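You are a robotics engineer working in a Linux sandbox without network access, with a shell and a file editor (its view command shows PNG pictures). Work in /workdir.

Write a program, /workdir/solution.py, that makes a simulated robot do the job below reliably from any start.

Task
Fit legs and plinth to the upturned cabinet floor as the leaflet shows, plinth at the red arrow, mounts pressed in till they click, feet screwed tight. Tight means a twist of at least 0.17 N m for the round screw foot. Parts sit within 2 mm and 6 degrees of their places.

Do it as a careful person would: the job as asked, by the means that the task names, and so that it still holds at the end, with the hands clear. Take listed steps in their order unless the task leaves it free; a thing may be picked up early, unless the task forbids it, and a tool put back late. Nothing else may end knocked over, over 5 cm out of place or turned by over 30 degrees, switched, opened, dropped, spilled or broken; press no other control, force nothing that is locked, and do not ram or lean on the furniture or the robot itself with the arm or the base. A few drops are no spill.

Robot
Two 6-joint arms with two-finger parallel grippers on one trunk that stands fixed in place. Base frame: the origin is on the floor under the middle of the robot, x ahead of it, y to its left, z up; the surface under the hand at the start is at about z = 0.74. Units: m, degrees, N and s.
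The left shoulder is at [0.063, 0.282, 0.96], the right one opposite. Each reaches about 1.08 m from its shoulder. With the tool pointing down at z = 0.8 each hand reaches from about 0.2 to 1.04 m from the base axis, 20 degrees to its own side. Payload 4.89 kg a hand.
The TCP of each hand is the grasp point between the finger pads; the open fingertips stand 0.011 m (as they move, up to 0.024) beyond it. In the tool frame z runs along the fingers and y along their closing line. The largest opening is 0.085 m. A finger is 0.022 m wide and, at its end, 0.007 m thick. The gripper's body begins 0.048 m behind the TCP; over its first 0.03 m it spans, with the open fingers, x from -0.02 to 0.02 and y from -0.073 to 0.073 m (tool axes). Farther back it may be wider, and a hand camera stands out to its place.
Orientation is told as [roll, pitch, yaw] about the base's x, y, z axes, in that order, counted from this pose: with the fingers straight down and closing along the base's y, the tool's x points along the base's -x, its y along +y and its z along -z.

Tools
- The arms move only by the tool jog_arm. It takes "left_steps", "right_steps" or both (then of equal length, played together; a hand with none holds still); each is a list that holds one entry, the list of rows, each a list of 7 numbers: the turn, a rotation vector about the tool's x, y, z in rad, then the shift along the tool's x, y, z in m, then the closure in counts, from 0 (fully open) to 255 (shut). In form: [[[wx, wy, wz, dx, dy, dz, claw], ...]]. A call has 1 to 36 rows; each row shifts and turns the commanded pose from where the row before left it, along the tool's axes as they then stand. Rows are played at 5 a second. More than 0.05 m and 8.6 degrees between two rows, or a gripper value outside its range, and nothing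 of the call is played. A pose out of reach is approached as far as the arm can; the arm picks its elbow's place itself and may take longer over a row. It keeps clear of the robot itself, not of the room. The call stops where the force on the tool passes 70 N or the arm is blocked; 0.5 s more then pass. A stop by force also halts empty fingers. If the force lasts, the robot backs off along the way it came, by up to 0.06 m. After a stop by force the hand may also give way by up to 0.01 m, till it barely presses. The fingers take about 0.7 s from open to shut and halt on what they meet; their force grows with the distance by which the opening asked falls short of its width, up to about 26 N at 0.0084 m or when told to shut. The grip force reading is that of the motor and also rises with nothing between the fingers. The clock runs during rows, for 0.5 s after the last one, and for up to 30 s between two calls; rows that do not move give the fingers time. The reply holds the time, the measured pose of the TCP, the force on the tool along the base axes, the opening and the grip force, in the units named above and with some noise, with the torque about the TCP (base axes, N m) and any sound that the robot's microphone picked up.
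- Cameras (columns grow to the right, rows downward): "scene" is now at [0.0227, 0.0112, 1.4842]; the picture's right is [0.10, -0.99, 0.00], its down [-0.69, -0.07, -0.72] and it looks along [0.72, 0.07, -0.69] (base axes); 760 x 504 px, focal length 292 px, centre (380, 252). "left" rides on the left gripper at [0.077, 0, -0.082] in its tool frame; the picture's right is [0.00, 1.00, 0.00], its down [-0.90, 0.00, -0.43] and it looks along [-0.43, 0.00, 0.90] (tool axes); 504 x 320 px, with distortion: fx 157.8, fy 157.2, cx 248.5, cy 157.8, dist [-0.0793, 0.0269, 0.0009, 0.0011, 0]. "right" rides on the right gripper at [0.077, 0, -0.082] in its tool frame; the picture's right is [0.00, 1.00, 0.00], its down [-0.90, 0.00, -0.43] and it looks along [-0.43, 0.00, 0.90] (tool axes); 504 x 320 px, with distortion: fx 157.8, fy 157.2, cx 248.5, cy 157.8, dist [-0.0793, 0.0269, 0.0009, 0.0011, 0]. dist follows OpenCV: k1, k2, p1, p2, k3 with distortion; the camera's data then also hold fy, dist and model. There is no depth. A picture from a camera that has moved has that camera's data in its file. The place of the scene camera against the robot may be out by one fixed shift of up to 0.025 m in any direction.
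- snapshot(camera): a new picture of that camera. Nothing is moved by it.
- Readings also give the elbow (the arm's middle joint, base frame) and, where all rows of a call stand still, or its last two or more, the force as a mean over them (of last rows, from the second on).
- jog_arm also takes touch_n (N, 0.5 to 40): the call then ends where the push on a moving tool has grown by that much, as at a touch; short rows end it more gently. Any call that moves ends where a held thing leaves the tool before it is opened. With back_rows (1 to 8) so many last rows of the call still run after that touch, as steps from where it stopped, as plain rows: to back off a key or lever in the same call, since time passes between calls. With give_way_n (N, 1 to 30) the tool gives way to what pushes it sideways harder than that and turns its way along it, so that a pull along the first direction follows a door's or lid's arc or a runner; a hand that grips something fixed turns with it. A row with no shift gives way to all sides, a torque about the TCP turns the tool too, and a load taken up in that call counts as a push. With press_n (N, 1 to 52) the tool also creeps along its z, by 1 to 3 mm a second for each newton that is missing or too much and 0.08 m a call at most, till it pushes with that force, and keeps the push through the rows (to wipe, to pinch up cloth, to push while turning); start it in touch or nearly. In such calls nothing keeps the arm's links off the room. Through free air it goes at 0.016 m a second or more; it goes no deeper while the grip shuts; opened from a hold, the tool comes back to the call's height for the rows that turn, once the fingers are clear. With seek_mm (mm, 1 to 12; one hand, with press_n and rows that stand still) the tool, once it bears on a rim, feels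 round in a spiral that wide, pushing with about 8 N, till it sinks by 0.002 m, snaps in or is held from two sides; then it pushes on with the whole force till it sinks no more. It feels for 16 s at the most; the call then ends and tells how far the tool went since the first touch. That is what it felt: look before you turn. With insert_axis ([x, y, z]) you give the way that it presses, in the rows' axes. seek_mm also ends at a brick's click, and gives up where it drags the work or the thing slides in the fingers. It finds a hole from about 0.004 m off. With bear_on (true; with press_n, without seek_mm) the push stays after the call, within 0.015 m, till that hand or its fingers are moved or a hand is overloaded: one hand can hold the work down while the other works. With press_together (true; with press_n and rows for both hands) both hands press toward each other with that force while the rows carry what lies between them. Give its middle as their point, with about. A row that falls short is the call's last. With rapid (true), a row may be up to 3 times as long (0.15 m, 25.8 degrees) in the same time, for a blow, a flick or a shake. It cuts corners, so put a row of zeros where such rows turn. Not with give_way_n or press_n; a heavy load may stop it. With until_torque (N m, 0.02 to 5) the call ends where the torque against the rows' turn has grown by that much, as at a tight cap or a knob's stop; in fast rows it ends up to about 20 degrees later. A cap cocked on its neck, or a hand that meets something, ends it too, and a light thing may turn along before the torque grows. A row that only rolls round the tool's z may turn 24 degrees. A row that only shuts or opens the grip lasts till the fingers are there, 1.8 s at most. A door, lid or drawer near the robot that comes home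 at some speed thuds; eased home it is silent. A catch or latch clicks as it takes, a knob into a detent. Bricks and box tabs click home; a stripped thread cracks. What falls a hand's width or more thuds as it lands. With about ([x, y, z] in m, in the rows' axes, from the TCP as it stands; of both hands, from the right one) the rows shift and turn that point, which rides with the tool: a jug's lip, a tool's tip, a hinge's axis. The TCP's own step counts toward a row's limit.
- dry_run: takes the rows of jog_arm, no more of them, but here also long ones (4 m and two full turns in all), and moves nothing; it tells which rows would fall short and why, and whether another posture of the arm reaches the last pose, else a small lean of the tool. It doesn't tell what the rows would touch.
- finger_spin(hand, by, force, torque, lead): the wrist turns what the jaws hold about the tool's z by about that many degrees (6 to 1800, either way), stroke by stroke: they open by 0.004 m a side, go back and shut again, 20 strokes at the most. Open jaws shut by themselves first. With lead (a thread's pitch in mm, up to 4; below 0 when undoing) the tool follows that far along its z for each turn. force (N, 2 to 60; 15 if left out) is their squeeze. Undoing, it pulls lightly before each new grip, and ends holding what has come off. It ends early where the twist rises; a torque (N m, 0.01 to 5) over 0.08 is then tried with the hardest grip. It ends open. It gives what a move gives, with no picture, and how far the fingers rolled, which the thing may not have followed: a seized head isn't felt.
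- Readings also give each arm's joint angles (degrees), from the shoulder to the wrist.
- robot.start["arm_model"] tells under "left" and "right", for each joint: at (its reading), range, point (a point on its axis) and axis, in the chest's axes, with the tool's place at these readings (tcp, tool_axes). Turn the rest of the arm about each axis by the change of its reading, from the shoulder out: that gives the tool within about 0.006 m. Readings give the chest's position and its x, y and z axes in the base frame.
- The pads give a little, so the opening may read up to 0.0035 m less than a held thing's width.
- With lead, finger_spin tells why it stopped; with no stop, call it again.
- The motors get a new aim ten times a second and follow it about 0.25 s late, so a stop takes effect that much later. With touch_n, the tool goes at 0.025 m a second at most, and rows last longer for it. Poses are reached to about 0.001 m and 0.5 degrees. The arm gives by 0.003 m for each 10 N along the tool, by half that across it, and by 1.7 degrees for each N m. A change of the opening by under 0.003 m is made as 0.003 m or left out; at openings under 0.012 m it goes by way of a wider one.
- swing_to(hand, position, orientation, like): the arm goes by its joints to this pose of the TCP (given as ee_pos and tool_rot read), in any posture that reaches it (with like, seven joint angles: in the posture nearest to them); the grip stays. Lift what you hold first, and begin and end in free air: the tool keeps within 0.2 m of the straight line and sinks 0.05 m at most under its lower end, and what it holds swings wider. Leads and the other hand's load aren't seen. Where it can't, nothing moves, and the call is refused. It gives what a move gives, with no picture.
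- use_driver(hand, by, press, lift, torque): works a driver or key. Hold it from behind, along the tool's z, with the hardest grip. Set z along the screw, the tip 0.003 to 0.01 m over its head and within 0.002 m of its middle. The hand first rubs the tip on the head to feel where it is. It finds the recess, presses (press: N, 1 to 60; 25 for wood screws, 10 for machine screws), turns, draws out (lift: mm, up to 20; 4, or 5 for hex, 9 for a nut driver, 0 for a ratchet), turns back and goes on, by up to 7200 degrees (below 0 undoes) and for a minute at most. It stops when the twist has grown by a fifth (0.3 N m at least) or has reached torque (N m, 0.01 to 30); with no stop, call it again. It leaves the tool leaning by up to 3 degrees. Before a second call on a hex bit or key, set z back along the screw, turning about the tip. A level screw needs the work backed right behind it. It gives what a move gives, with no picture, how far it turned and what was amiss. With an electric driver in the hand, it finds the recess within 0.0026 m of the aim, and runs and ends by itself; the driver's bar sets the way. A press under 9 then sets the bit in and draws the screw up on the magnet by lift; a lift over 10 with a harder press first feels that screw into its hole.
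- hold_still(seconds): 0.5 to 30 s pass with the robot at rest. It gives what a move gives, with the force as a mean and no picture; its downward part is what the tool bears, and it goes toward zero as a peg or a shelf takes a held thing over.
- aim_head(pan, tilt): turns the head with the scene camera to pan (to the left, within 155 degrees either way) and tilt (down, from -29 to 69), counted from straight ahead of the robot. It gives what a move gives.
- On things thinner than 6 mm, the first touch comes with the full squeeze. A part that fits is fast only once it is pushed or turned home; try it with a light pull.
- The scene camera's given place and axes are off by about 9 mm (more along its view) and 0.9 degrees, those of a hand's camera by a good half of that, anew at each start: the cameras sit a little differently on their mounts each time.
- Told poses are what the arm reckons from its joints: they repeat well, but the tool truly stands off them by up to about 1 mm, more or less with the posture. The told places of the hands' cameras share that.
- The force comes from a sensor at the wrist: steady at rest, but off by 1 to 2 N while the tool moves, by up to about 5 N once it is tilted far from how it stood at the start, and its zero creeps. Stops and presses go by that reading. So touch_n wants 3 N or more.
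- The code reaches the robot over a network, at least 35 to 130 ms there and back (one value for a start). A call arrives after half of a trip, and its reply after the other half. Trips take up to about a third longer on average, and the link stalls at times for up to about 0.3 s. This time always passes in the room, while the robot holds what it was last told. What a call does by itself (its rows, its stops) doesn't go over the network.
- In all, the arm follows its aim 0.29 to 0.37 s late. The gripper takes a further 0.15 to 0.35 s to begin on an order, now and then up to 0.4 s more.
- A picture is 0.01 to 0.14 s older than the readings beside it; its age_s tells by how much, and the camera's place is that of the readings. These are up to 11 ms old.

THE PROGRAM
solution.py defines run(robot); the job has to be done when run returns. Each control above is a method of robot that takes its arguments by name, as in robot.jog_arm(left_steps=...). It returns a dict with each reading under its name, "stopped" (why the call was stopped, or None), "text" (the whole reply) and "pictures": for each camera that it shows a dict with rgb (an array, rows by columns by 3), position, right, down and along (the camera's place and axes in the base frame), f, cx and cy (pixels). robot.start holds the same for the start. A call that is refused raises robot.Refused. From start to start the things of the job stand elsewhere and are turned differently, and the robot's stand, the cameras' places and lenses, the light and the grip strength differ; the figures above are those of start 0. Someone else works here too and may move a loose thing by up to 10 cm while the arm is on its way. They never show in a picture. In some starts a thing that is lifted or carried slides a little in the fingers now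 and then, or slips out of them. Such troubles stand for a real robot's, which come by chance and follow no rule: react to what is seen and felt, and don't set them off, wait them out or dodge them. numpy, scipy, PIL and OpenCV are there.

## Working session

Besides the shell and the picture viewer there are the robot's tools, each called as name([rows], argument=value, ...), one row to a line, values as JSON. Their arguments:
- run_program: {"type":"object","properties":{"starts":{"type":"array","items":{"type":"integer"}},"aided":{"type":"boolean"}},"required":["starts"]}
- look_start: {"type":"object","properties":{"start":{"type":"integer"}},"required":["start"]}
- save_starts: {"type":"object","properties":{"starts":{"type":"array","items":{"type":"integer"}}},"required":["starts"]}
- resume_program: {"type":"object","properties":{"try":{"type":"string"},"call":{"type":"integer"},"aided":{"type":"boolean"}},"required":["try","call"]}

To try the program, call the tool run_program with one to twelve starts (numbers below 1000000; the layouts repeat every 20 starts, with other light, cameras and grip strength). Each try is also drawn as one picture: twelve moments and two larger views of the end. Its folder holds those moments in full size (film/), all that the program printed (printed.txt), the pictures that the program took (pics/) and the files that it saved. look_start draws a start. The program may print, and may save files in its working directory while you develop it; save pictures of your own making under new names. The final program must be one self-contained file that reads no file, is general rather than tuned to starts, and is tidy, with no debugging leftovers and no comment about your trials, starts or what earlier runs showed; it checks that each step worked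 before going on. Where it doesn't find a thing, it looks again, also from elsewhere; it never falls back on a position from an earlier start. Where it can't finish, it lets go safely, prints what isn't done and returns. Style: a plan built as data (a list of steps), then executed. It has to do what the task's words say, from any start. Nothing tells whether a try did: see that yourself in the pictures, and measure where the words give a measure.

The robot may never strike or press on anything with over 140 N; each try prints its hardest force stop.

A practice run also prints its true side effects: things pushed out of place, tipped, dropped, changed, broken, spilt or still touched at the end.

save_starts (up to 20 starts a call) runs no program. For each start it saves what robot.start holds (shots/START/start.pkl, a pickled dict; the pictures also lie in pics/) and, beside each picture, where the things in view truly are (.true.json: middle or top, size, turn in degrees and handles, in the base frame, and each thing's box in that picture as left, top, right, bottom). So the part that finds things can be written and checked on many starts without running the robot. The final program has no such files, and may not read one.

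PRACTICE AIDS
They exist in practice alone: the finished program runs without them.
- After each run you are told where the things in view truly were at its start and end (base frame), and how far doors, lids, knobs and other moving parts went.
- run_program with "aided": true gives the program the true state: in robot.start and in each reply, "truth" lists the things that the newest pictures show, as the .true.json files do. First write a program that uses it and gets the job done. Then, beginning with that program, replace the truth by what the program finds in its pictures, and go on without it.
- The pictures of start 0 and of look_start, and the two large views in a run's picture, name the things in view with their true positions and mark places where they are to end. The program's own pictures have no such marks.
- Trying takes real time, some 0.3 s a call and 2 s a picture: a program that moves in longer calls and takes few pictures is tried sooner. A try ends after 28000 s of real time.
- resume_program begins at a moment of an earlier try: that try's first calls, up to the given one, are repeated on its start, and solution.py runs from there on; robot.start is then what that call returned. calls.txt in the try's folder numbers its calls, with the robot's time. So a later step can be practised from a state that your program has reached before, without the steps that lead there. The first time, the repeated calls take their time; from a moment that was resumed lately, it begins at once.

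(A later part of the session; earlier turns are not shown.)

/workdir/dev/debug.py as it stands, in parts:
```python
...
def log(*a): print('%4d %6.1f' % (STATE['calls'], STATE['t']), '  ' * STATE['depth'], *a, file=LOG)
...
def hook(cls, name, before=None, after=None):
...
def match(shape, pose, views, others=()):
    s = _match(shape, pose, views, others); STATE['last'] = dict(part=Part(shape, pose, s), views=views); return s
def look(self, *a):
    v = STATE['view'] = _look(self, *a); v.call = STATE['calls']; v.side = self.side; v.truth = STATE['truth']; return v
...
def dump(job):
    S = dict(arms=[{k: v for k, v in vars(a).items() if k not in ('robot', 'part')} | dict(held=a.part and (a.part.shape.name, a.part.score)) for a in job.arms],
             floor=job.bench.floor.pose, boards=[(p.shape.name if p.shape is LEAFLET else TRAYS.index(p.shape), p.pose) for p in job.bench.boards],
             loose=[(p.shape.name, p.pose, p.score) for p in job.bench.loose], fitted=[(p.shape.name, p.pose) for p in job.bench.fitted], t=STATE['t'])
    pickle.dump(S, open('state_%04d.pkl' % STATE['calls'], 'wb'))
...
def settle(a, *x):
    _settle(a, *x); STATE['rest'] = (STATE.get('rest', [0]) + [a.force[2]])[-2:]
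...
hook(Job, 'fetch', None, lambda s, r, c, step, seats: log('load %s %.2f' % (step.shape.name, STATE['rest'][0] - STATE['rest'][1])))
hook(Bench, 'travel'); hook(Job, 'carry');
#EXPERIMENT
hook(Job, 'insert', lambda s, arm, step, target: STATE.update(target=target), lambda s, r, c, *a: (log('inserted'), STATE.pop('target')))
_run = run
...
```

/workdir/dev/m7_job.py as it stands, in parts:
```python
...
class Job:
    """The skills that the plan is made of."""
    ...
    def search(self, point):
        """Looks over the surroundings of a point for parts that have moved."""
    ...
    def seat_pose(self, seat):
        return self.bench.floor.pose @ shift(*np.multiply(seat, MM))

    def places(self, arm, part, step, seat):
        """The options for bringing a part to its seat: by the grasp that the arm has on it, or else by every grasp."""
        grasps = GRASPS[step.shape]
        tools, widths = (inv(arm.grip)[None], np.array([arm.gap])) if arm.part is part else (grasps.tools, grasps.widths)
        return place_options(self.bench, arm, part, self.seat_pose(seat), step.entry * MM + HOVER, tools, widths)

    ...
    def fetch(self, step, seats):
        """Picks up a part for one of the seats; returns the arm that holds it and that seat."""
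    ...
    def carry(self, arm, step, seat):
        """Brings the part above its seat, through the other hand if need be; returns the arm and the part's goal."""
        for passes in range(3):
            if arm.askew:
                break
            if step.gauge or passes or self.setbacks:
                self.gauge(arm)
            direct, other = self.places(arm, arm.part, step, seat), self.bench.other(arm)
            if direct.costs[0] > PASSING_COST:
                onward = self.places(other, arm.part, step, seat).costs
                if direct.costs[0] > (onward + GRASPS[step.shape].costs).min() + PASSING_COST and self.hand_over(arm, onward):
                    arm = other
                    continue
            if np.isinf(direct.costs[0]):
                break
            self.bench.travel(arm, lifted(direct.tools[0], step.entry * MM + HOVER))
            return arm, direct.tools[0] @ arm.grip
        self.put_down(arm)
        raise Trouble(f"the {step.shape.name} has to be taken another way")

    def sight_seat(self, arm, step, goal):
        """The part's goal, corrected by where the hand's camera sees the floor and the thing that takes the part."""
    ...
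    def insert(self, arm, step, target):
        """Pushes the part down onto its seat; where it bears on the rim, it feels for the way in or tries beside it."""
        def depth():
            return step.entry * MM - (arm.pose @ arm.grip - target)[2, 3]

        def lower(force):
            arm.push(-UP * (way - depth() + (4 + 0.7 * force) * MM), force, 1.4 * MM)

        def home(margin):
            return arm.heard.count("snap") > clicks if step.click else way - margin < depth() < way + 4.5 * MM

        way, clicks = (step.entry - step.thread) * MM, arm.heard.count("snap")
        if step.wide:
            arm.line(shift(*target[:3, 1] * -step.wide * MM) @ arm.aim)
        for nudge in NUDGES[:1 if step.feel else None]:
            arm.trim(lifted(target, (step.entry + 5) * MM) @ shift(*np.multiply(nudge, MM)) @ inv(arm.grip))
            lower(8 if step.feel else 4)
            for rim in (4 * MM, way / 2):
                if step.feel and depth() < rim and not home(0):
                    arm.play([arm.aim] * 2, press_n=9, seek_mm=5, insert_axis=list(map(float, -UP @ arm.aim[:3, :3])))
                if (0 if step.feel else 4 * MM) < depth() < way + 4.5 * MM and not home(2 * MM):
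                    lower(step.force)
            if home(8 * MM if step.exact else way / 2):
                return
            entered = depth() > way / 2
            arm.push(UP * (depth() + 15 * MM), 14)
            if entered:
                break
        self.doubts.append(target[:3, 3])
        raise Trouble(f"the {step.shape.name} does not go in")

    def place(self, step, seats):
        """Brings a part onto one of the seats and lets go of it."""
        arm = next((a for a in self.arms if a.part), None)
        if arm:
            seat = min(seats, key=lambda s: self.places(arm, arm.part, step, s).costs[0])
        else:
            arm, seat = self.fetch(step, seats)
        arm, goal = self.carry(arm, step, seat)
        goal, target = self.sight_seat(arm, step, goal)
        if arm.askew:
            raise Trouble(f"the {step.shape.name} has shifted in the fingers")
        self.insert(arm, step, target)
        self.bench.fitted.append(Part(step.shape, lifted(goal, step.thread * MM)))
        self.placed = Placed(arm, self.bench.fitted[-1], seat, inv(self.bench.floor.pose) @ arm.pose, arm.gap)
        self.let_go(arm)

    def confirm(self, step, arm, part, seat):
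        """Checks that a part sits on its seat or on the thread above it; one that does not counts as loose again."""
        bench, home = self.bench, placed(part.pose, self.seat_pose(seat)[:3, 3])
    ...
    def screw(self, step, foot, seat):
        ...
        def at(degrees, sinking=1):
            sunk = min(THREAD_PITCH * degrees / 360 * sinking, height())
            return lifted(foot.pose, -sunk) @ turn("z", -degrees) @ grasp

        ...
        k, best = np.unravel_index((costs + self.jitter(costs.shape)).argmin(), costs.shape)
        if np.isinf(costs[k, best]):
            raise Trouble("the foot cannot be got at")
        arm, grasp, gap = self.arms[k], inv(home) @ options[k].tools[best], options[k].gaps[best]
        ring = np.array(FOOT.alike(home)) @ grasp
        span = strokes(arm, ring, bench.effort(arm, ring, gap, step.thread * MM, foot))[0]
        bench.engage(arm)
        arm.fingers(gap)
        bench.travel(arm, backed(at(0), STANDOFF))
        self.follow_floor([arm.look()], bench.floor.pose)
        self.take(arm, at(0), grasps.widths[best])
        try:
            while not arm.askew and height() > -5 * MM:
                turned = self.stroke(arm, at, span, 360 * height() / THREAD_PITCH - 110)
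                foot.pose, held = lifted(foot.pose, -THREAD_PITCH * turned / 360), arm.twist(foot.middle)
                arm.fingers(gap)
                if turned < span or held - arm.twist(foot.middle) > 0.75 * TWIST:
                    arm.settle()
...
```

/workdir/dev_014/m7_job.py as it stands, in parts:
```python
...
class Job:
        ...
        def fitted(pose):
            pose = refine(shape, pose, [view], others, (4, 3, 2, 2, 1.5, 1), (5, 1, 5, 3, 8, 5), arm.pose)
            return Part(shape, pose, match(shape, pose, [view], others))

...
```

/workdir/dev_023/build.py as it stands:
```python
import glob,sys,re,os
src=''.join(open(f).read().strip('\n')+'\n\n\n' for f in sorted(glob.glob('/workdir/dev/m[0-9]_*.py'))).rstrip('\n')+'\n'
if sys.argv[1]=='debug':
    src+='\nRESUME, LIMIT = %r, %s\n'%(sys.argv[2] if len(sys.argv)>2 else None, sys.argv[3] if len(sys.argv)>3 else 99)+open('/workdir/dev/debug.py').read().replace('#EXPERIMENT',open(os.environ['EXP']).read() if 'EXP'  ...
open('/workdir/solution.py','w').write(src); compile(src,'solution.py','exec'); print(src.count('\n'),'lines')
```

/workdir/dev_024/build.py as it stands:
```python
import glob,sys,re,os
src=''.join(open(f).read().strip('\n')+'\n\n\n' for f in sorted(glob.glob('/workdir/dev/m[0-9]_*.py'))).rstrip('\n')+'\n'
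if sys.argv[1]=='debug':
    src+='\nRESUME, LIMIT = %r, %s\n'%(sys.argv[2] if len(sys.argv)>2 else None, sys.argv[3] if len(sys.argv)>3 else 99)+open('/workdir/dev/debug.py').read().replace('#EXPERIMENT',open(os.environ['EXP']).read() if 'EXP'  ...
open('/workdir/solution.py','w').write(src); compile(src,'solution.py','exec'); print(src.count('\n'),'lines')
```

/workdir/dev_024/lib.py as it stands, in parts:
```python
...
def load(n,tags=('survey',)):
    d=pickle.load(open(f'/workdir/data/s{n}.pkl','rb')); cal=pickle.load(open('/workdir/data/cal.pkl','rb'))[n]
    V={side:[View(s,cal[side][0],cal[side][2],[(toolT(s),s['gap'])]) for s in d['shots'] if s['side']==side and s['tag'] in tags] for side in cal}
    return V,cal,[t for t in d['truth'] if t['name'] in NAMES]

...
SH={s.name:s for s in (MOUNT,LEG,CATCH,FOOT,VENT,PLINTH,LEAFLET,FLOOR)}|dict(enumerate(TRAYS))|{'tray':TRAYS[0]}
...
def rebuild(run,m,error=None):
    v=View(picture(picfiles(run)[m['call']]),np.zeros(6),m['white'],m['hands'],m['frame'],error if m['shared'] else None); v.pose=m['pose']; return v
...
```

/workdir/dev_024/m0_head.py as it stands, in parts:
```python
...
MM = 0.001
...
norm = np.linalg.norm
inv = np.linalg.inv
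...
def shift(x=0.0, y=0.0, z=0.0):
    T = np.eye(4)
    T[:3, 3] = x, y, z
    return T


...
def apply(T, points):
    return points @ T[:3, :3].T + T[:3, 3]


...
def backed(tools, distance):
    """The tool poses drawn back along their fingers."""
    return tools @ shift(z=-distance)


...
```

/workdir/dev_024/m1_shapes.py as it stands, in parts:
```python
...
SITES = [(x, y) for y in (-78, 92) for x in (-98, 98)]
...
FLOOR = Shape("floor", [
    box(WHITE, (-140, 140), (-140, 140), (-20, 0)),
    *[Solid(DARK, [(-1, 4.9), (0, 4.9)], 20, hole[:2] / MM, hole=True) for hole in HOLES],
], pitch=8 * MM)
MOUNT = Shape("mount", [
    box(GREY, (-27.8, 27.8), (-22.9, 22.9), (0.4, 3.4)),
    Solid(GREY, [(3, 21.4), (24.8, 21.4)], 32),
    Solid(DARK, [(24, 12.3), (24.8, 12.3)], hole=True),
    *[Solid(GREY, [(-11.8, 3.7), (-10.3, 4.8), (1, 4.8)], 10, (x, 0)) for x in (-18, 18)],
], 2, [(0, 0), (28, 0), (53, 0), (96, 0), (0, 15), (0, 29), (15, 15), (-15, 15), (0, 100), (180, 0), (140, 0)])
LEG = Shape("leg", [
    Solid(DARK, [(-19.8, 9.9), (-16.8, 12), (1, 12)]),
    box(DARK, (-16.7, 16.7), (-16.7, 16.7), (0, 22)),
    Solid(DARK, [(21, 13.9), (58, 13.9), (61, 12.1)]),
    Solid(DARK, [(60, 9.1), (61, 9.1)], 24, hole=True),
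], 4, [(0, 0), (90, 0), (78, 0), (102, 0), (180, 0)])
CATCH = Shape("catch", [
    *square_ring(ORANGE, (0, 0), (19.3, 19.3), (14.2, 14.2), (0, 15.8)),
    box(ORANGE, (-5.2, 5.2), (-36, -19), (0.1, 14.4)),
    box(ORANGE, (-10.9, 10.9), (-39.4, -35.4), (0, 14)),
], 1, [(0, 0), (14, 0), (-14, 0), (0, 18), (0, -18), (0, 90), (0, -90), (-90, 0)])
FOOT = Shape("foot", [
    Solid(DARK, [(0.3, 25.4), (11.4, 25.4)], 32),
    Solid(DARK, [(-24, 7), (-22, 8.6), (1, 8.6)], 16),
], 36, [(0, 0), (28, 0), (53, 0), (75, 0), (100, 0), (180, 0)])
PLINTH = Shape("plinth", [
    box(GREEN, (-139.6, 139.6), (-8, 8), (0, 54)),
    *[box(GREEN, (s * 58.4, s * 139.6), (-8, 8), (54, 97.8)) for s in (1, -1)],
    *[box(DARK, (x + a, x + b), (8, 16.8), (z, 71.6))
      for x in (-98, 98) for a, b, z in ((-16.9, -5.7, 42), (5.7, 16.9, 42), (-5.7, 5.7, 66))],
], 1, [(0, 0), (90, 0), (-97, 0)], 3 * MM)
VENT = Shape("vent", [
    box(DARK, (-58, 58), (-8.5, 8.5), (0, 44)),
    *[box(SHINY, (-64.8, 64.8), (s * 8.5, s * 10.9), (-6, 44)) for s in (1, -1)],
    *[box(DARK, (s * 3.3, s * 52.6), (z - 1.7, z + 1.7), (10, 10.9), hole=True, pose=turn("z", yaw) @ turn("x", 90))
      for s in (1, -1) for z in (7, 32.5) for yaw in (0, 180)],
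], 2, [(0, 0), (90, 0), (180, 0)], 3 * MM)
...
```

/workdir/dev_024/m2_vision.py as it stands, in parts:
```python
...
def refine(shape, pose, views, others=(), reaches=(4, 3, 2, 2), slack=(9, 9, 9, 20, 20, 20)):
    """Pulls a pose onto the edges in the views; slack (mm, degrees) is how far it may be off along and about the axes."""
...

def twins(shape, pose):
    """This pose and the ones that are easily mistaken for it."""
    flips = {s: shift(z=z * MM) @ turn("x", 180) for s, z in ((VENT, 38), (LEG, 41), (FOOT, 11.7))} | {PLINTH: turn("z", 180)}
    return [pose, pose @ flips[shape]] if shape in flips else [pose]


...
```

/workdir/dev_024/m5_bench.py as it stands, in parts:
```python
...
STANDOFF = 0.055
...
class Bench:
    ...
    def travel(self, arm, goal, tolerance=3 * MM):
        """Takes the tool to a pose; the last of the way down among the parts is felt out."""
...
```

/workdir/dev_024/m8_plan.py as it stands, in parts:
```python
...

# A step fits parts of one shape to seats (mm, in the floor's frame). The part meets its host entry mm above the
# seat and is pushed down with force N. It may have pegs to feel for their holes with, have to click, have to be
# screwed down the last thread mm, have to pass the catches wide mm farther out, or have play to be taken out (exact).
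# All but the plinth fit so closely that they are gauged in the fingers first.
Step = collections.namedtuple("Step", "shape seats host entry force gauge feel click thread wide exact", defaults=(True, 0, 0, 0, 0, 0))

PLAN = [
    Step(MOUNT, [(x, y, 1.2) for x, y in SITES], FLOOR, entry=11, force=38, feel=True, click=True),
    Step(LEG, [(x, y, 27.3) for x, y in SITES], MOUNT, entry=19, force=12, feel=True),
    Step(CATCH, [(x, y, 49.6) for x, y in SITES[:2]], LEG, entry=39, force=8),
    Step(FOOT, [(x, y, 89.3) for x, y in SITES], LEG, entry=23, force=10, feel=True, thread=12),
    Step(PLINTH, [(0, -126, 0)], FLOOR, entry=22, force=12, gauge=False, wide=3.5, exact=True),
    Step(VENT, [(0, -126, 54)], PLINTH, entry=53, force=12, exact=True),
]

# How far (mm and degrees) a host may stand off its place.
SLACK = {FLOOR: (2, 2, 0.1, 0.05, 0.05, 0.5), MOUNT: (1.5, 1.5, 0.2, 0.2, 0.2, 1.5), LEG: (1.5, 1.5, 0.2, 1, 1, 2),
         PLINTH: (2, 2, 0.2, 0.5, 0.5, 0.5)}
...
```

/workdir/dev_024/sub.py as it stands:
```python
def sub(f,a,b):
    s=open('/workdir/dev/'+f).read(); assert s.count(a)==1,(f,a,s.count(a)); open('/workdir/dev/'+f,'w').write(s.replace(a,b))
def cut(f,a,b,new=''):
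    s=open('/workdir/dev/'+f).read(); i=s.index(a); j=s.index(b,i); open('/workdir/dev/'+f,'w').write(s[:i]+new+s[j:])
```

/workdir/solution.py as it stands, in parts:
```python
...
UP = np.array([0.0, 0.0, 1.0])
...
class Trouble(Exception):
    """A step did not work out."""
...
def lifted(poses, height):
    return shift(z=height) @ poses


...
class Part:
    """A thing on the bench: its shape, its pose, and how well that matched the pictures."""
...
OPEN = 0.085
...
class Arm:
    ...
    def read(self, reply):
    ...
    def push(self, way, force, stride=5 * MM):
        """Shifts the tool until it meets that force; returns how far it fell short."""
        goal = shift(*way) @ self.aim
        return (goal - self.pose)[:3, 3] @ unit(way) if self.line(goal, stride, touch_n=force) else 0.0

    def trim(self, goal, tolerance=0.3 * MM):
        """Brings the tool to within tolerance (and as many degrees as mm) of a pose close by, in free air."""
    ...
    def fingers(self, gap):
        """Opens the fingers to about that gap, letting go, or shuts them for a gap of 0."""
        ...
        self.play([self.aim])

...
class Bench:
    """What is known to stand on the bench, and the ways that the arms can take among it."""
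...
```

```bash
cd /workdir; cat > /tmp/c.py <<'E'
import re,glob,collections
import numpy as np
D=collections.defaultdict(list)
E=dict(mount=11,leg=19,foot=23,catch=39)
for f in sorted(glob.glob('/workdir/runs/0[12][0-9]_*/log.txt')):
    if int(f.split('/')[3][:3])<14: continue
    shape=None; seq=None
    for l in open(f):
        if m:=re.search(r'FIT (\w+)',l): shape=m[1]
        if ' seat ' in l: seq=[]
        if seq is not None:
            if m:=re.search(r'push \[[^\]]*\] (\d+) short.*gap [\d.]+ \[([^\]]*)\]',l):
                if shape in E: seq.append(round(E[shape]-float(m[2].split()[2]),1))
            if '>> jog_arm' in l and re.search(r'\[-?0\.\d+, -?0\.\d+, -?0\.\d+\]',l): seq.append('S')
            if 'inserted' in l or '!! insert' in l:
                D[shape].append((f.split('/')[3],seq,'inserted' in l)); seq=None
for s in ('foot','leg'):
    print(s,len(D[s]),'plain',np.percentile([q[0] for _,q,ok in D[s] if len(q)==1],[0,5,50,95,100]))
    for r,q,ok in D[s]:
        if len(q)>1 and not (q[0]>(8 if s=='foot' else 14)): print('  ',r,q,ok)
E
python3 /tmp/c.py; grep -h ' load ' runs/02[34]_*/log.txt | awk '{a[$4]=a[$4]" "$5} END{for(k in a) print k, a[k]}' | python3 -c "
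import sys,numpy as np
for l in sys.stdin:
    k,*v=l.split(); v=np.array(v,float); print(k,len(v),np.percentile(v,[2,16,50,84,98]).round(2))"
```

```text
foot 155 plain [ 9.1   9.2  11.   11.91 12.8 ]
   014_start112 [0.2, 0.2, -5.7, 0.2, 0.2, -5.6, -0.1, -0.1, -5.1, 0.3, 0.3, -5.5, -0.1, -0.1, -5.6, 0.2, 0.3, -5.5, -0.3, -0.2, -5.2, 9.1, 9.0] True
   014_start118 [-1.5, -1.5, -6.3, -1.7, -1.7, -5.9, -1.8, -1.7, -5.9, -1.9, -1.8, -5.2, -1.8, -1.8, -5.9, -1.5, -1.5, -5.8, -1.9, -1.9, -5.7, -1.5, -1.5, -5.8] False
   014_start119 [2.8, 2.8, -5.4, 2.9, 2.9, -5.3, 2.7, 2.7, -5.5, 3.1, 3.3, -5.0, 10.8] True
   016_start119 [-0.1, 'S', -4.3, 10.5] True
   018_start122 [-0.3, 'S'] True
   019_start130 [0.0, 'S'] True
   019_start136 [-2.8, 'S', 7.6, 7.6] True
   023_start146 [3.4, 'S'] True
   023_start146 [2.5, 'S'] True
   023_start147 [-1.0, 'S', 9.0, 8.9] True
   024_start203 [3.9, 'S', 2.9, 'S', 3.4, -13.8] False
leg 172 plain [17.   17.94 19.1  20.26 21.2 ]
   014_start115 [0.9, 0.9, -6.0, 1.0, 1.0, -6.0, 1.0, 1.0, -6.2, 1.1, 1.1, -5.9, 0.9, 0.9, -5.7, 0.9, 0.9, -5.4, 1.0, 1.0, -5.6, 0.8, 0.8, -5.6] False
   014_start115 [1.0, 1.0, -5.6, 1.2, 1.2, -5.6, 1.1, 1.1, -6.0, 1.2, 1.2, -5.8, 1.2, 1.2, -5.9, 0.9, 0.9, -5.6, 1.0, 1.0, -5.8, 1.1, 1.1, -6.1] False
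   014_start115 [1.0, 1.0, -5.8, 1.0, 1.0, -5.8, 1.1, 1.1, -5.6, 1.3, 1.3, -6.0, 1.1, 1.1, -5.7, 1.2, 1.2, -6.0, 1.2, 1.2, -5.8, 1.0, 1.0, -6.0] False
   014_start115 [0.2, 0.3, -5.9, 0.3, 0.3, -5.5, 0.2, 0.3, -5.8, 0.1, 0.1, -5.4, 0.0, 0.0, -5.9, 0.0, 0.1, -5.9, 0.1, 0.2, -5.8, 0.1, 0.1, -5.7] False
   014_start115 [0.1, 0.1, -5.7, 0.1, 0.1, -5.8, 0.3, 0.3, -6.0, 0.0, 0.0, -5.9, 0.2, 0.2, -6.0, 0.1, 0.0, -5.3, 2.7, 3.1, -5.6, 0.2, 0.2, -5.8] False
   014_start115 [0.1, 0.1, -5.6, -0.1, -0.1, -5.6, 0.0, 0.0, -5.8, 0.2, 0.2, -6.0, -0.1, -0.1, -5.5, 0.2, 0.2, -5.9, 2.5, 3.5, -6.1, 0.1, 0.2, -5.5] False
   014_start115 [-0.5, -0.5, -5.8, -0.4, -0.4, -6.1, 2.0, 2.4, -5.1, -0.4, -0.4, -6.1, -0.6, -0.6, -5.4, -0.6, -0.6, -5.4, 3.4, 3.3, -6.0, -0.5, -0.6, -5.1] False
   014_start115 [-0.5, -0.4, -5.8, -0.5, -0.5, -5.3, 2.3, 3.3, -6.0, -0.5, -0.4, -6.1, -0.3, -0.4, -5.6, -0.4, -0.4, -5.4, 2.8, 2.9, -5.5, -0.3, -0.3, -5.6] False
   014_start118 [-1.9, -1.9, -5.7, -2.0, -1.9, -5.8, -1.8, -1.8, -5.0, -1.9, -1.9, -4.2, -1.8, -1.8, -4.8, -1.6, -1.7, -4.2, -1.7, -1.7, -4.9, -2.0, -2.0, -3.8] False
   016_start106 [1.2, 'S', -5.3, 18.7] True
   016_start106 [0.4, 'S', -4.4, 19.1] True
   016_start107 [1.8, 'S', -4.9, 19.0] True
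   016_start107 [-0.7, 'S', -5.4, 1.3, 'S'] True
   016_start112 [0.1, 'S', -4.7, 4.3, 'S'] True
   016_start112 [0.4, 'S', -4.6, 4.5, 'S'] True
   016_start119 [0.7, 'S', -5.4, 2.2, 'S'] True
   016_start119 [-0.2, 'S', -5.1, 18.7] True
   018_start120 [3.0, 'S'] True
   018_start120 [3.2, 'S'] True
   018_start122 [-0.6, 'S', 14.6, 14.6] True
   018_start122 [2.1, 'S'] True
   018_start124 [-0.9, 'S'] True
   018_start128 [6.5, 19.1] True
   018_start128 [3.6, 'S'] True
   018_start128 [4.3, 19.0] True
   019_start130 [-1.2, 'S', 13.0, 13.0] True
   019_start131 [5.2, 5.5, 20.4] True
   019_start133 [4.0, 3.9, -14.2] False
   019_start133 [5.2, 20.3] True
   019_start134 [3.8, 'S'] True
   019_start134 [3.9, 'S'] True
   019_start134 [4.5, 4.5, 4.6, -14.5] False
   019_start134 [3.4, 'S'] True
   019_start135 [2.1, 'S'] True
   019_start136 [2.3, 'S'] True
   019_start136 [3.9, 'S', 16.4, 16.3] True
   019_start138 [5.4, 19.2] True
   019_start138 [5.1, 19.5] True
   023_start146 [7.7, 21.2] True
   023_start146 [3.1, 'S', 16.8, 16.8] True
   023_start147 [13.8, 13.8, 13.8] True
   023_start152 [5.6, 19.6] True
   023_start157 [1.2, 'S'] True
   023_start157 [4.1, 18.8] True
   023_start157 [3.6, 'S'] True
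   023_start159 [4.4, 19.0] True
   024_start204 [1.4, 'S', 16.3, 16.3] True
   024_start206 [2.4, 'S'] True
   024_start206 [4.7, 18.8] True
   024_start207 [6.3, 19.0] True
   024_start207 [3.6, 'S'] True
   024_start219 [4.2, 19.0] True
leg 85 [-0.03  0.5   1.    1.4   1.63]
foot 83 [-0.14  0.4   0.8   1.2   1.5 ]
catch 39 [-0.1   0.31  0.6   1.19  1.64]
plinth 17 [2.56 3.06 3.4  3.89 4.47]
vent 17 [0.5  0.6  1.1  1.49 1.97]
mount 82 [-0.04  0.4   0.8   1.2   1.54]
```

```bash
cd /workdir; cat > /tmp/a.py <<'E'
from lib import *
O=pickle.load(open('/tmp/slides.pkl','rb'))
part=int(sys.argv[1]); res=[]
for o in O[part::2]:
    sh=SH[o['shape']]; grip=o['grip']; run=o['run']
    m=dict(o['sview']); Ti=inv(o['tool']); m['pose']=Ti@m['pose']; m['frame']=Ti@m['frame']; s=rebuild(run,m)
    slack=(2,2,2,.1,2,.1)
    C=[refine(sh,shift(x*MM,0,z*MM)@grip,[s],(),(3,2,1.5),slack) for x,z in [(0,0),(0,4),(0,8),(0,13),(5,0),(10,0),(5,5),(10,8),(-6,0),(-6,6)]]
    sc=[match(sh,c,[s]) for c in C]
    res.append(dict(run=run,call=o['call'],shape=o['shape'],err=None if o['err'] is None else -o['err']@o['tool'][:3,:3]*1e3,sc=np.array(sc),moves=np.array([(apply(c,sh.middle)-apply(grip,sh.middle))*1e3 for c in C])))
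pickle.dump(res,open(f'/tmp/res{part}.pkl','wb'))
E
cat > /tmp/b.py <<'E'
from lib import *
R=pickle.load(open('/tmp/res0.pkl','rb'))+pickle.load(open('/tmp/res1.pkl','rb'))
n=0
for r in sorted(R,key=lambda r:r['shape']):
    d=norm(r['moves'][:,::2],axis=1); far=d>3.5
    near=r['sc'][~far].max() if (~far).any() else 0
    k=np.argmax(r['sc']*far); trig=far.any() and r['sc'][k]>1.15*near
    n+=trig
    if trig or (r['err'] is not None and norm(r['err'][::2])>4):
        print('T' if trig else '-',r['run'][:3],r['run'][-3:],r['call'],r['shape'],'true',r['err'],'move',r['moves'][k],'near %.2f far %.2f'%(near,r['sc'][k]))
print(n,len(R))
E
(dev/py /tmp/a.py 0 & dev/py /tmp/a.py 1; wait); dev/py /tmp/b.py
```

```text
T 019 135 718 foot true [-0.4 -1.1 -0.3] move [-4.3 -0.9  2.5] near 0.34 far 0.52
T 019 136 1096 foot true [ 8.4 -1.2  2.5] move [ 9.8 -1.7  2.6] near 0.03 far 0.42
T 024 203 1994 foot true None move [-2.   0.6  4.6] near 0.40 far 0.50
T 024 208 1015 foot true None move [-5.1  0.5  6.8] near 0.27 far 0.34
T 019 130 1087 foot true [-0.7 -0.5  1.2] move [-4.8  1.8  6.2] near 0.26 far 0.35
T 019 134 1031 foot true [-0.4 -0.9 -1.3] move [-5.5  0.   1.6] near 0.20 far 0.36
T 023 152 1805 foot true [-0.9  0.2 -0.9] move [-2.6  0.1  4.9] near 0.35 far 0.50
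T 024 203 1028 foot true None move [-0.7 -2.1  6.1] near 0.19 far 0.46
T 024 203 1423 foot true None move [-3.8 -1.5  6.7] near 0.00 far 0.51
T 019 130 416 leg true [-0.6  1.   6.2] move [-3.4 -0.1  5.8] near 0.23 far 0.43
T 019 136 304 leg true [0.3 0.8 1.5] move [-3.7  0.7  3.8] near 0.00 far 0.49
T 023 146 690 leg true [-0.1  0.6 -2.2] move [-3.8  0.2 -1. ] near 0.20 far 0.50
T 023 147 308 leg true [1.4 0.7 5.5] move [2.  0.6 4.8] near 0.23 far 0.52
T 019 130 118 mount true [ 0.4 -0.5  2.3] move [-2.8  1.   2.9] near 0.43 far 0.54
T 019 137 414 mount true [3.8 0.8 8.1] move [ 1.3 -0.3  9. ] near 0.29 far 0.50
T 019 137 548 mount true [-0.2 -0.9 -2. ] move [-4.6 -2.1  0. ] near 0.38 far 0.45
T 019 137 979 mount true [ 1.4  1.  -1.2] move [-3.2 -0.1  2.6] near 0.20 far 0.26
T 023 159 488 mount true [-0.1  8.9  4.1] move [0.7 1.6 5. ] near 0.14 far 0.19
T 019 135 207 mount true [ 2.5 -1.1  5.5] move [0.3 0.  6.5] near 0.00 far 0.59
T 019 137 236 mount true [ 0.4 -0.9  3.7] move [ 0.6 -0.4  4.2] near 0.00 far 0.40
T 019 137 894 mount true [4.3 0.5 4.1] move [ 1.5 -0.4  6.2] near 0.17 far 0.37
T 024 219 240 mount true None move [ 3.4 -0.4  3.1] near 0.14 far 0.50
T 019 130 1310 plinth true [1.1 0.1 6.2] move [0.5 0.1 5.7] near 0.42 far 0.73
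T 019 133 1477 vent true [-0.   1.1  4.4] move [1.1 1.  3.4] near 0.00 far 0.40
T 019 135 1109 vent true [ 2.2 -1.1  3.9] move [1.2 0.1 4.4] near 0.00 far 0.48
T 023 152 2126 vent true [3.7 0.1 2.6] move [ 4.1 -1.4  2.1] near 0.38 far 0.44
T 024 219 1784 vent true None move [ 2.4 -0.4  5.2] near 0.00 far 0.40
T 019 135 1160 vent true [-0.2 -1.5  0.8] move [ 0.2 -0.1 11.8] near 0.27 far 0.34
T 023 152 2188 vent true [-0.3  0.3  0.8] move [-4.1 -0.9 -3.6] near 0.21 far 0.26
T 024 204 1216 vent true None move [-0.7 -0.7  7.6] near 0.00 far 0.34
30 401
```

```bash
cd /workdir; cat > /tmp/e.py <<'E'
from sub import *
sub('m2_vision.py','''def twins(shape, pose):''','''def slid(shape, grip, view):
    """The new grip, where the hand's own view plainly shows that the part has slid between the pads; else None."""
    starts = [(0, 0), (0, 4), (0, 8), (0, 13), (5, 0), (10, 0), (5, 5), (10, 8), (-6, 0), (-6, 6)]
    grips = [refine(shape, shift(x * MM, 0, z * MM) @ grip, [view], (), (3, 2, 1.5), (2, 2, 2, 0.1, 2, 0.1)) for x, z in starts]
    far = np.array([norm(apply(g - grip, shape.middle)[::2]) > 3.5 * MM for g in grips])
    best = np.argmax([match(shape, g, [view]) for g in grips] * np.where(far, 1, 1.15))
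    return grips[best] if far[best] else None


def twins(shape, pose):''')
sub('m7_job.py','''        """Brings the part above its seat, through the other hand if need be; returns the arm and the part's goal."""
        for passes in range(3):
''','''        """Brings the part above its seat, through the other hand if need be; returns the arm and the part's goal.

        A part that seems to have slid on the way is gauged once more.
        """
        suspected = False
        for passes in range(4):
''')
sub('m7_job.py','''            return arm, direct.tools[0] @ arm.grip
''','''            if suspected or slid(step.shape, arm.grip, arm.look(arm)) is None:
                return arm, direct.tools[0] @ arm.grip
            suspected = True
''')
sub('m7_job.py','''            lower(8 if step.feel else 4)
''','''            lower(8 if step.feel else 4)
            if step.thread and depth() < way / 2 and (grip := slid(step.shape, arm.grip, arm.look(arm))) is not None:
                arm.grip = grip
''')
sub('m7_job.py','''            if home(8 * MM if step.exact else way / 2):''','''            if home(step.short * MM):''')
sub('m7_job.py','''        bench.travel(arm, backed(at(0), STANDOFF))
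        self.follow''','''        bench.travel(arm, backed(home @ grasp, STANDOFF))
        self.follow''')
cut('m8_plan.py','# A step fits','# How far (mm and','''# A step fits parts of one shape to seats (mm, in the floor's frame). The part meets its host entry mm above the
# seat and is pushed down with force N. It is let go once it clicks, or else once it is at most short mm from home.
# It may have pegs to feel for their holes with, have to be screwed down the last thread mm, have to pass the catches
# wide mm farther out, or have play to be taken out (exact). Parts that fit closely are gauged in the fingers first.
Step = collections.namedtuple("Step", "shape seats host entry force click short feel thread wide exact gauge",
                              defaults=(False, 0, False, 0, 0, False, True))

PLAN = [
    Step(MOUNT, [(x, y, 1.2) for x, y in SITES], FLOOR, entry=11, force=38, click=True, feel=True),
    Step(LEG, [(x, y, 27.3) for x, y in SITES], MOUNT, entry=19, force=12, short=9.5, feel=True),
    Step(CATCH, [(x, y, 49.6) for x, y in SITES[:2]], LEG, entry=39, force=8, short=19.5),
    Step(FOOT, [(x, y, 89.3) for x, y in SITES], LEG, entry=23, force=10, short=9, feel=True, thread=12),
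    Step(PLINTH, [(0, -126, 0)], FLOOR, entry=22, force=12, short=8, wide=3.5, exact=True, gauge=False),
    Step(VENT, [(0, -126, 54)], PLINTH, entry=53, force=12, short=8, exact=True),
]

''')
E
cat dev/sub.py; dev/py /tmp/e.py; grep -n 'def apply' -A4 dev/m0_head.py; sed -n '/def insert/,/def place/p' dev/m7_job.py; tail -32 dev/m8_plan.py | head -16
```

```text
def sub(f,a,b):
    s=open('/workdir/dev/'+f).read(); assert s.count(a)==1,(f,a,s.count(a)); open('/workdir/dev/'+f,'w').write(s.replace(a,b))
def cut(f,a,b,new=''):
    s=open('/workdir/dev/'+f).read(); i=s.index(a); j=s.index(b,i); open('/workdir/dev/'+f,'w').write(s[:i]+new+s[j:])
52:def apply(T, points):
53-    return points @ T[:3, :3].T + T[:3, 3]
54-
55-
56-def placed(T, position):
    def insert(self, arm, step, target):
        """Pushes the part down onto its seat; where it bears on the rim, it feels for the way in or tries beside it."""
        def depth():
            return step.entry * MM - (arm.pose @ arm.grip - target)[2, 3]

        def lower(force):
            arm.push(-UP * (way - depth() + (4 + 0.7 * force) * MM), force, 1.4 * MM)

        def home(margin):
            return arm.heard.count("snap") > clicks if step.click else way - margin < depth() < way + 4.5 * MM

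        way, clicks = (step.entry - step.thread) * MM, arm.heard.count("snap")
        if step.wide:
            arm.line(shift(*target[:3, 1] * -step.wide * MM) @ arm.aim)
        for nudge in NUDGES[:1 if step.feel else None]:
            arm.trim(lifted(target, (step.entry + 5) * MM) @ shift(*np.multiply(nudge, MM)) @ inv(arm.grip))
            lower(8 if step.feel else 4)
            if step.thread and depth() < way / 2 and (grip := slid(step.shape, arm.grip, arm.look(arm))) is not None:
                arm.grip = grip
            for rim in (4 * MM, way / 2):
                if step.feel and depth() < rim and not home(0):
                    arm.play([arm.aim] * 2, press_n=9, seek_mm=5, insert_axis=list(map(float, -UP @ arm.aim[:3, :3])))
                if (0 if step.feel else 4 * MM) < depth() < way + 4.5 * MM and not home(2 * MM):
                    lower(step.force)
            if home(step.short * MM):
                return
            entered = depth() > way / 2
            arm.push(UP * (depth() + 15 * MM), 14)
            if entered:
                break
        self.doubts.append(target[:3, 3])
        raise Trouble(f"the {step.shape.name} does not go in")

    def place(self, step, seats):
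                              defaults=(False, 0, False, 0, 0, False, True))

PLAN = [
    Step(MOUNT, [(x, y, 1.2) for x, y in SITES], FLOOR, entry=11, force=38, click=True, feel=True),
    Step(LEG, [(x, y, 27.3) for x, y in SITES], MOUNT, entry=19, force=12, short=9.5, feel=True),
    Step(CATCH, [(x, y, 49.6) for x, y in SITES[:2]], LEG, entry=39, force=8, short=19.5),
    Step(FOOT, [(x, y, 89.3) for x, y in SITES], LEG, entry=23, force=10, short=9, feel=True, thread=12),
    Step(PLINTH, [(0, -126, 0)], FLOOR, entry=22, force=12, short=8, wide=3.5, exact=True, gauge=False),
    Step(VENT, [(0, -126, 54)], PLINTH, entry=53, force=12, short=8, exact=True),
]

# How far (mm and degrees) a host may stand off its place.
SLACK = {FLOOR: (2, 2, 0.1, 0.05, 0.05, 0.5), MOUNT: (1.5, 1.5, 0.2, 0.2, 0.2, 1.5), LEG: (1.5, 1.5, 0.2, 1, 1, 2),
         PLINTH: (2, 2, 0.2, 0.5, 0.5, 0.5)}
```

```bash
cd /workdir; cat > /tmp/c.py <<'E'
import re,glob,collections
for f in sorted(glob.glob('/workdir/runs/0[12][0-9]_*/log.txt')):
    if int(f.split('/')[3][:3])<14: continue
    last=None; t0=0
    for l in open(f):
        w=l.split()
        if len(w)>2 and w[2] in('took','load','gauge','seat','HAND_OVER','PUT_DOWN','RECOVER'): 
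            last=w[2]; t1=float(w[1])
            if w[2]=='took': t0=t1
        if '!!' in l and 'slipped' in l: print(f.split('/')[3],last,'%.0f since took %.0f'%(float(w[1])-t1,float(w[1])-t0),w[3],w[5],end=' | ')
E
python3 /tmp/c.py
```

```text
014_start110 took 9 since took 9 travel mount | 014_start118 RECOVER 26 since took 155 travel foot | 018_start124 took 11 since took 11 travel leg | 018_start124 took 11 since took 11 travel leg | 018_start128 gauge 10 since took 37 travel mount | 018_start128 took 6 since took 6 travel leg | 018_start128 RECOVER 6 since took 51 travel foot | 018_start128 PUT_DOWN 5 since took 56 travel foot | 019_start130 load 7 since took 11 travel leg | 019_start133 took 4 since took 4 push foot | 019_start136 load 7 since took 11 travel leg | 019_start136 gauge 6 since took 34 travel catch | 019_start136 gauge 4 since took 29 travel catch | 019_start137 gauge 8 since took 32 travel mount | 019_start137 load 8 since took 12 travel mount | 019_start137 RECOVER 64 since took 101 gauge mount | 019_start137 gauge 7 since took 36 travel mount | 020_start135 load 12 since took 15 carry plinth | 020_start135 load 14 since took 18 gauge plinth | 020_start135 load 12 since took 16 gauge plinth | 021_start135 load 13 since took 16 carry plinth | 021_start135 load 13 since took 17 gauge plinth | 022_start135 load 12 since took 16 carry plinth | 022_start135 gauge 12 since took 38 carry vent | 022_start135 RECOVER 21 since took 24 recover vent | 023_start142 gauge 12 since took 37 carry leg | 023_start142 load 13 since took 16 gauge catch | 023_start142 load 13 since took 17 gauge foot | 023_start142 gauge 11 since took 39 carry foot | 023_start146 gauge 12 since took 39 carry mount | 023_start146 gauge 13 since took 38 carry leg | 023_start146 load 12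 since took 15 gauge catch | 023_start146 load 12 since took 16 gauge foot | 023_start146 load 10 since took 14 gauge foot | 023_start147 gauge 15 since took 40 carry leg | 023_start147 took 12 since took 12 travel leg | 023_start147 gauge 11 since took 36 carry catch | 023_start147 load 14 since took 18 gauge foot | 023_start147 load 18 since took 22 gauge foot | 023_start147 load 11 since took 14 carry plinth | 023_start147 load 11 since took 15 gauge vent | 023_start148 load 14 since took 17 gauge mount | 023_start148 gauge 14 since took 38 carry leg | 023_start148 gauge 13 since took 37 carry catch | 023_start148 load 12 since took 16 gauge foot | 023_start149 gauge 14 since took 38 carry vent | 023_start152 load 12 since took 16 gauge mount | 023_start152 load 11 since took 15 gauge leg | 023_start152 load 12 since took 15 gauge catch | 023_start152 gauge 12 since took 36 carry foot | 023_start152 took 21 since took 21 gauge foot | 023_start157 gauge 15 since took 40 carry mount | 023_start157 gauge 13 since took 37 carry leg | 023_start157 load 14 since took 18 gauge foot | 023_start157 load 11 since took 15 carry plinth | 023_start159 gauge 12 since took 37 carry mount | 023_start159 gauge 14 since took 40 carry leg | 023_start159 load 8 since took 11 travel leg | 024_start202 load 21 since took 24 gauge leg | 024_start202 took 4 since took 4 push catch | 024_start202 gauge 5 since took 32 travel foot | 024_start203 load 4 since took 8 travel mount | 024_start203 HAND_OVER 10 since took 40 travel mount | 024_start203 took 5 since took 5 push leg | 024_start203 gauge 8 since took 199 travel foot | 024_start219 gauge 6 since took 32 travel leg | 024_start219 gauge 6 since took 33 travel leg | 
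```

```bash
cd /workdir; cat dev/x_drop.py; cat > /tmp/e.py <<'E'
from sub import *
sub('m7_job.py','''        self.insert(arm, step, target)
        self.bench.fitted''','''        try:
            self.insert(arm, step, target)
        except Trouble:
            if arm.part or step.click or step.exact:
                raise
            print(f"the {step.shape.name} slipped out over its seat, and may have dropped into it")
        self.bench.fitted''')
E
dev/py /tmp/e.py
```

```text
import os
_rng = np.random.default_rng(int(os.getcwd().split('runs/')[-1].replace('_start', '')))
DROPS = dict(plinth=[1, .4], vent=[1, .15], mount=[1, .15], leg=[1, .15], catch=[1, .25], foot=[2, .15])
FAR = 0.9
_travel = Bench.travel
def travel(self, arm, goal, tolerance=3 * MM):
    d = arm.part and DROPS[arm.part.shape.name]
    if d and d[0] and _rng.random() < d[1] and (found := self.route(arm, goal)) and len(found[0]) > 3:
        d[0] -= 1; part, g = arm.part, arm.gap
        arm.play(found[0][:_rng.integers(len(found[0]) // 3 + 1, int(len(found[0]) * FAR) + 2)]); arm.settle()
        log('INJECT', part.shape.name, pp(arm.pose @ arm.grip))
        arm.fingers(min(g + 0.025, OPEN)); arm.settle(1); arm.push(UP * 0.02, 9); arm.fingers(0); arm.part = part; arm.settle()
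    return _travel(self, arm, goal, tolerance)
Bench.travel = travel
```

```bash
cd /workdir; cat > /tmp/e.py <<'E'
from sub import *
cut('m7_job.py','''    def place(self, step, seats):''','''        self.bench.fitted.append(Part(step.shape, lifted(goal''','''    def place(self, step, seats):
        """Brings a part onto one of the seats and lets go of it.

        A part that slips out right over its seat may have dropped into it, and is checked like one that was let go.
        """
        arm = next((a for a in self.arms if a.part), None)
        if arm:
            seat = min(seats, key=lambda s: self.places(arm, arm.part, step, s).costs[0])
        else:
            arm, seat = self.fetch(step, seats)
        try:
            arm, goal = self.carry(arm, step, seat)
            goal, target = self.sight_seat(arm, step, goal)
            if arm.askew:
                raise Trouble(f"the {step.shape.name} has shifted in the fingers")
            self.insert(arm, step, target)
        except Trouble:
            goal = self.seat_pose(seat)
            arm = next((a for a in self.arms if a.lost_at is not None and norm(a.lost_at[:2] - goal[:2, 3]) < 0.03), None)
            if not arm or step.click or step.exact:
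                raise
''')
E
dev/py /tmp/e.py; cat > dev/x_slide.py <<'E'
import os
_rng = np.random.default_rng(int(os.getcwd().split('runs/')[-1].replace('_start', '')))
_kinds = dict(mount=['way', '', '', ''], leg=['way', 'drop', '', ''], catch=['drop', 'way'], foot=['way', 'down', 'drop', 'down'], plinth=['way'], vent=['way'])
_kinds = {k: list(_rng.permutation(v)) for k, v in _kinds.items()}
_carry, _insert, _slid = Job.carry, Job.insert, slid
def carry(self, arm, step, seat):
    k = _kinds[step.shape.name]; STATE['kind'] = k.pop() if k and not self.setbacks else ''
    return _carry(self, arm, step, seat)
Job.carry = carry
_travel = Bench.travel
def travel(self, arm, goal, tolerance=3 * MM):
    if STATE.get('kind') == 'way' and arm.part and sys._getframe(1).f_code.co_name == 'carry':
        STATE['kind'] = ''; d = (_rng.uniform(0, 3) * MM, 0, _rng.uniform(5, 9) * MM); log('INJECT way', np.multiply(d, 1e3))
        arm.grip = shift(*np.negative(d)) @ arm.grip
    return _travel(self, arm, goal, tolerance)
Bench.travel = travel
def insert(self, arm, step, target):
    kind, STATE['kind'] = STATE.get('kind'), ''
    if kind == 'down':
        d = _rng.uniform(6, 9) * MM; log('INJECT down', d * 1e3); arm.grip = inv(arm.pose) @ shift(z=d) @ arm.pose @ arm.grip
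    if kind == 'drop':
        part, g, h = arm.part, arm.gap, _rng.uniform(2, 20); log('INJECT drop', h)
        arm.trim(lifted(target, (step.entry + h) * MM) @ inv(arm.grip))
        arm.fingers(min(g + 0.02, OPEN)); arm.settle(1); arm.push(UP * 0.03, 9); arm.fingers(0); arm.part = part; arm.settle()
    return _insert(self, arm, step, target)
Job.insert = insert
E
python3 - <<'E'
s=open('/workdir/dev/debug.py').read()
s=s.replace("hook(Bench, 'travel'); hook(Job, 'carry');\n#EXPERIMENT\n","""_slid0 = slid
def slid(shape, grip, view):
    r = _slid0(shape, grip, view)
    if r is not None: log('SLID', apply(r - grip, shape.middle) * 1e3)
    return r
#EXPERIMENT
hook(Bench, 'travel'); hook(Job, 'carry')
""")
open('/workdir/dev/debug.py','w').write(s)
E
sed -i "s/sys._getframe(1).f_code.co_name == 'carry'/sys._getframe(2).f_code.co_name == 'carry'/" dev/x_slide.py; EXP=dev/x_slide.py python3 dev/build.py debug; dev/py -c "
import solution" 2>&1 | tail -3; sed -n '/def carry/,/def sight_seat/p' dev/m7_job.py; ls
```

```text
2270 lines
    _rng = np.random.default_rng(int(os.getcwd().split('runs/')[-1].replace('_start', '')))
                                 ~~~^^^^^^^^^^^^^^^^^^^^^^^^^^^^^^^^^^^^^^^^^^^^^^^^^^^^^^
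ValueError: invalid literal for int() with base 10: '/workdir/dev'
    def carry(self, arm, step, seat):
        """Brings the part above its seat, through the other hand if need be; returns the arm and the part's goal.

        A part that seems to have slid on the way is gauged once more.
        """
        suspected = False
        for passes in range(4):
            if arm.askew:
                break
            if step.gauge or passes or self.setbacks:
                self.gauge(arm)
            direct, other = self.places(arm, arm.part, step, seat), self.bench.other(arm)
            if direct.costs[0] > PASSING_COST:
                onward = self.places(other, arm.part, step, seat).costs
                if direct.costs[0] > (onward + GRASPS[step.shape].costs).min() + PASSING_COST and self.hand_over(arm, onward):
                    arm = other
                    continue
            if np.isinf(direct.costs[0]):
                break
            self.bench.travel(arm, lifted(direct.tools[0], step.entry * MM + HOVER))
            if suspected or slid(step.shape, arm.grip, arm.look(arm)) is None:
                return arm, direct.tools[0] @ arm.grip
            suspected = True
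        self.put_down(arm)
        raise Trouble(f"the {step.shape.name} has to be taken another way")

    def sight_seat(self, arm, step, goal):
all.txt
data
dev
dev_014
dev_018
dev_019
dev_023
dev_024
pics
runs
shots
solution.py
start0
```

```bash
cd /workdir; cat > /tmp/e.py <<'E'
from sub import *
sub('m7_job.py','''            if not arm or step.click or step.exact:
                raise
''','''            if not arm or step.click or step.exact:
                raise
            self.doubts, arm.lost_at = [arm.lost_at], None
''')
E
dev/py /tmp/e.py; EXP=dev/x_slide.py python3 dev/build.py debug; cp -r dev dev_025
```

```text
2271 lines
```

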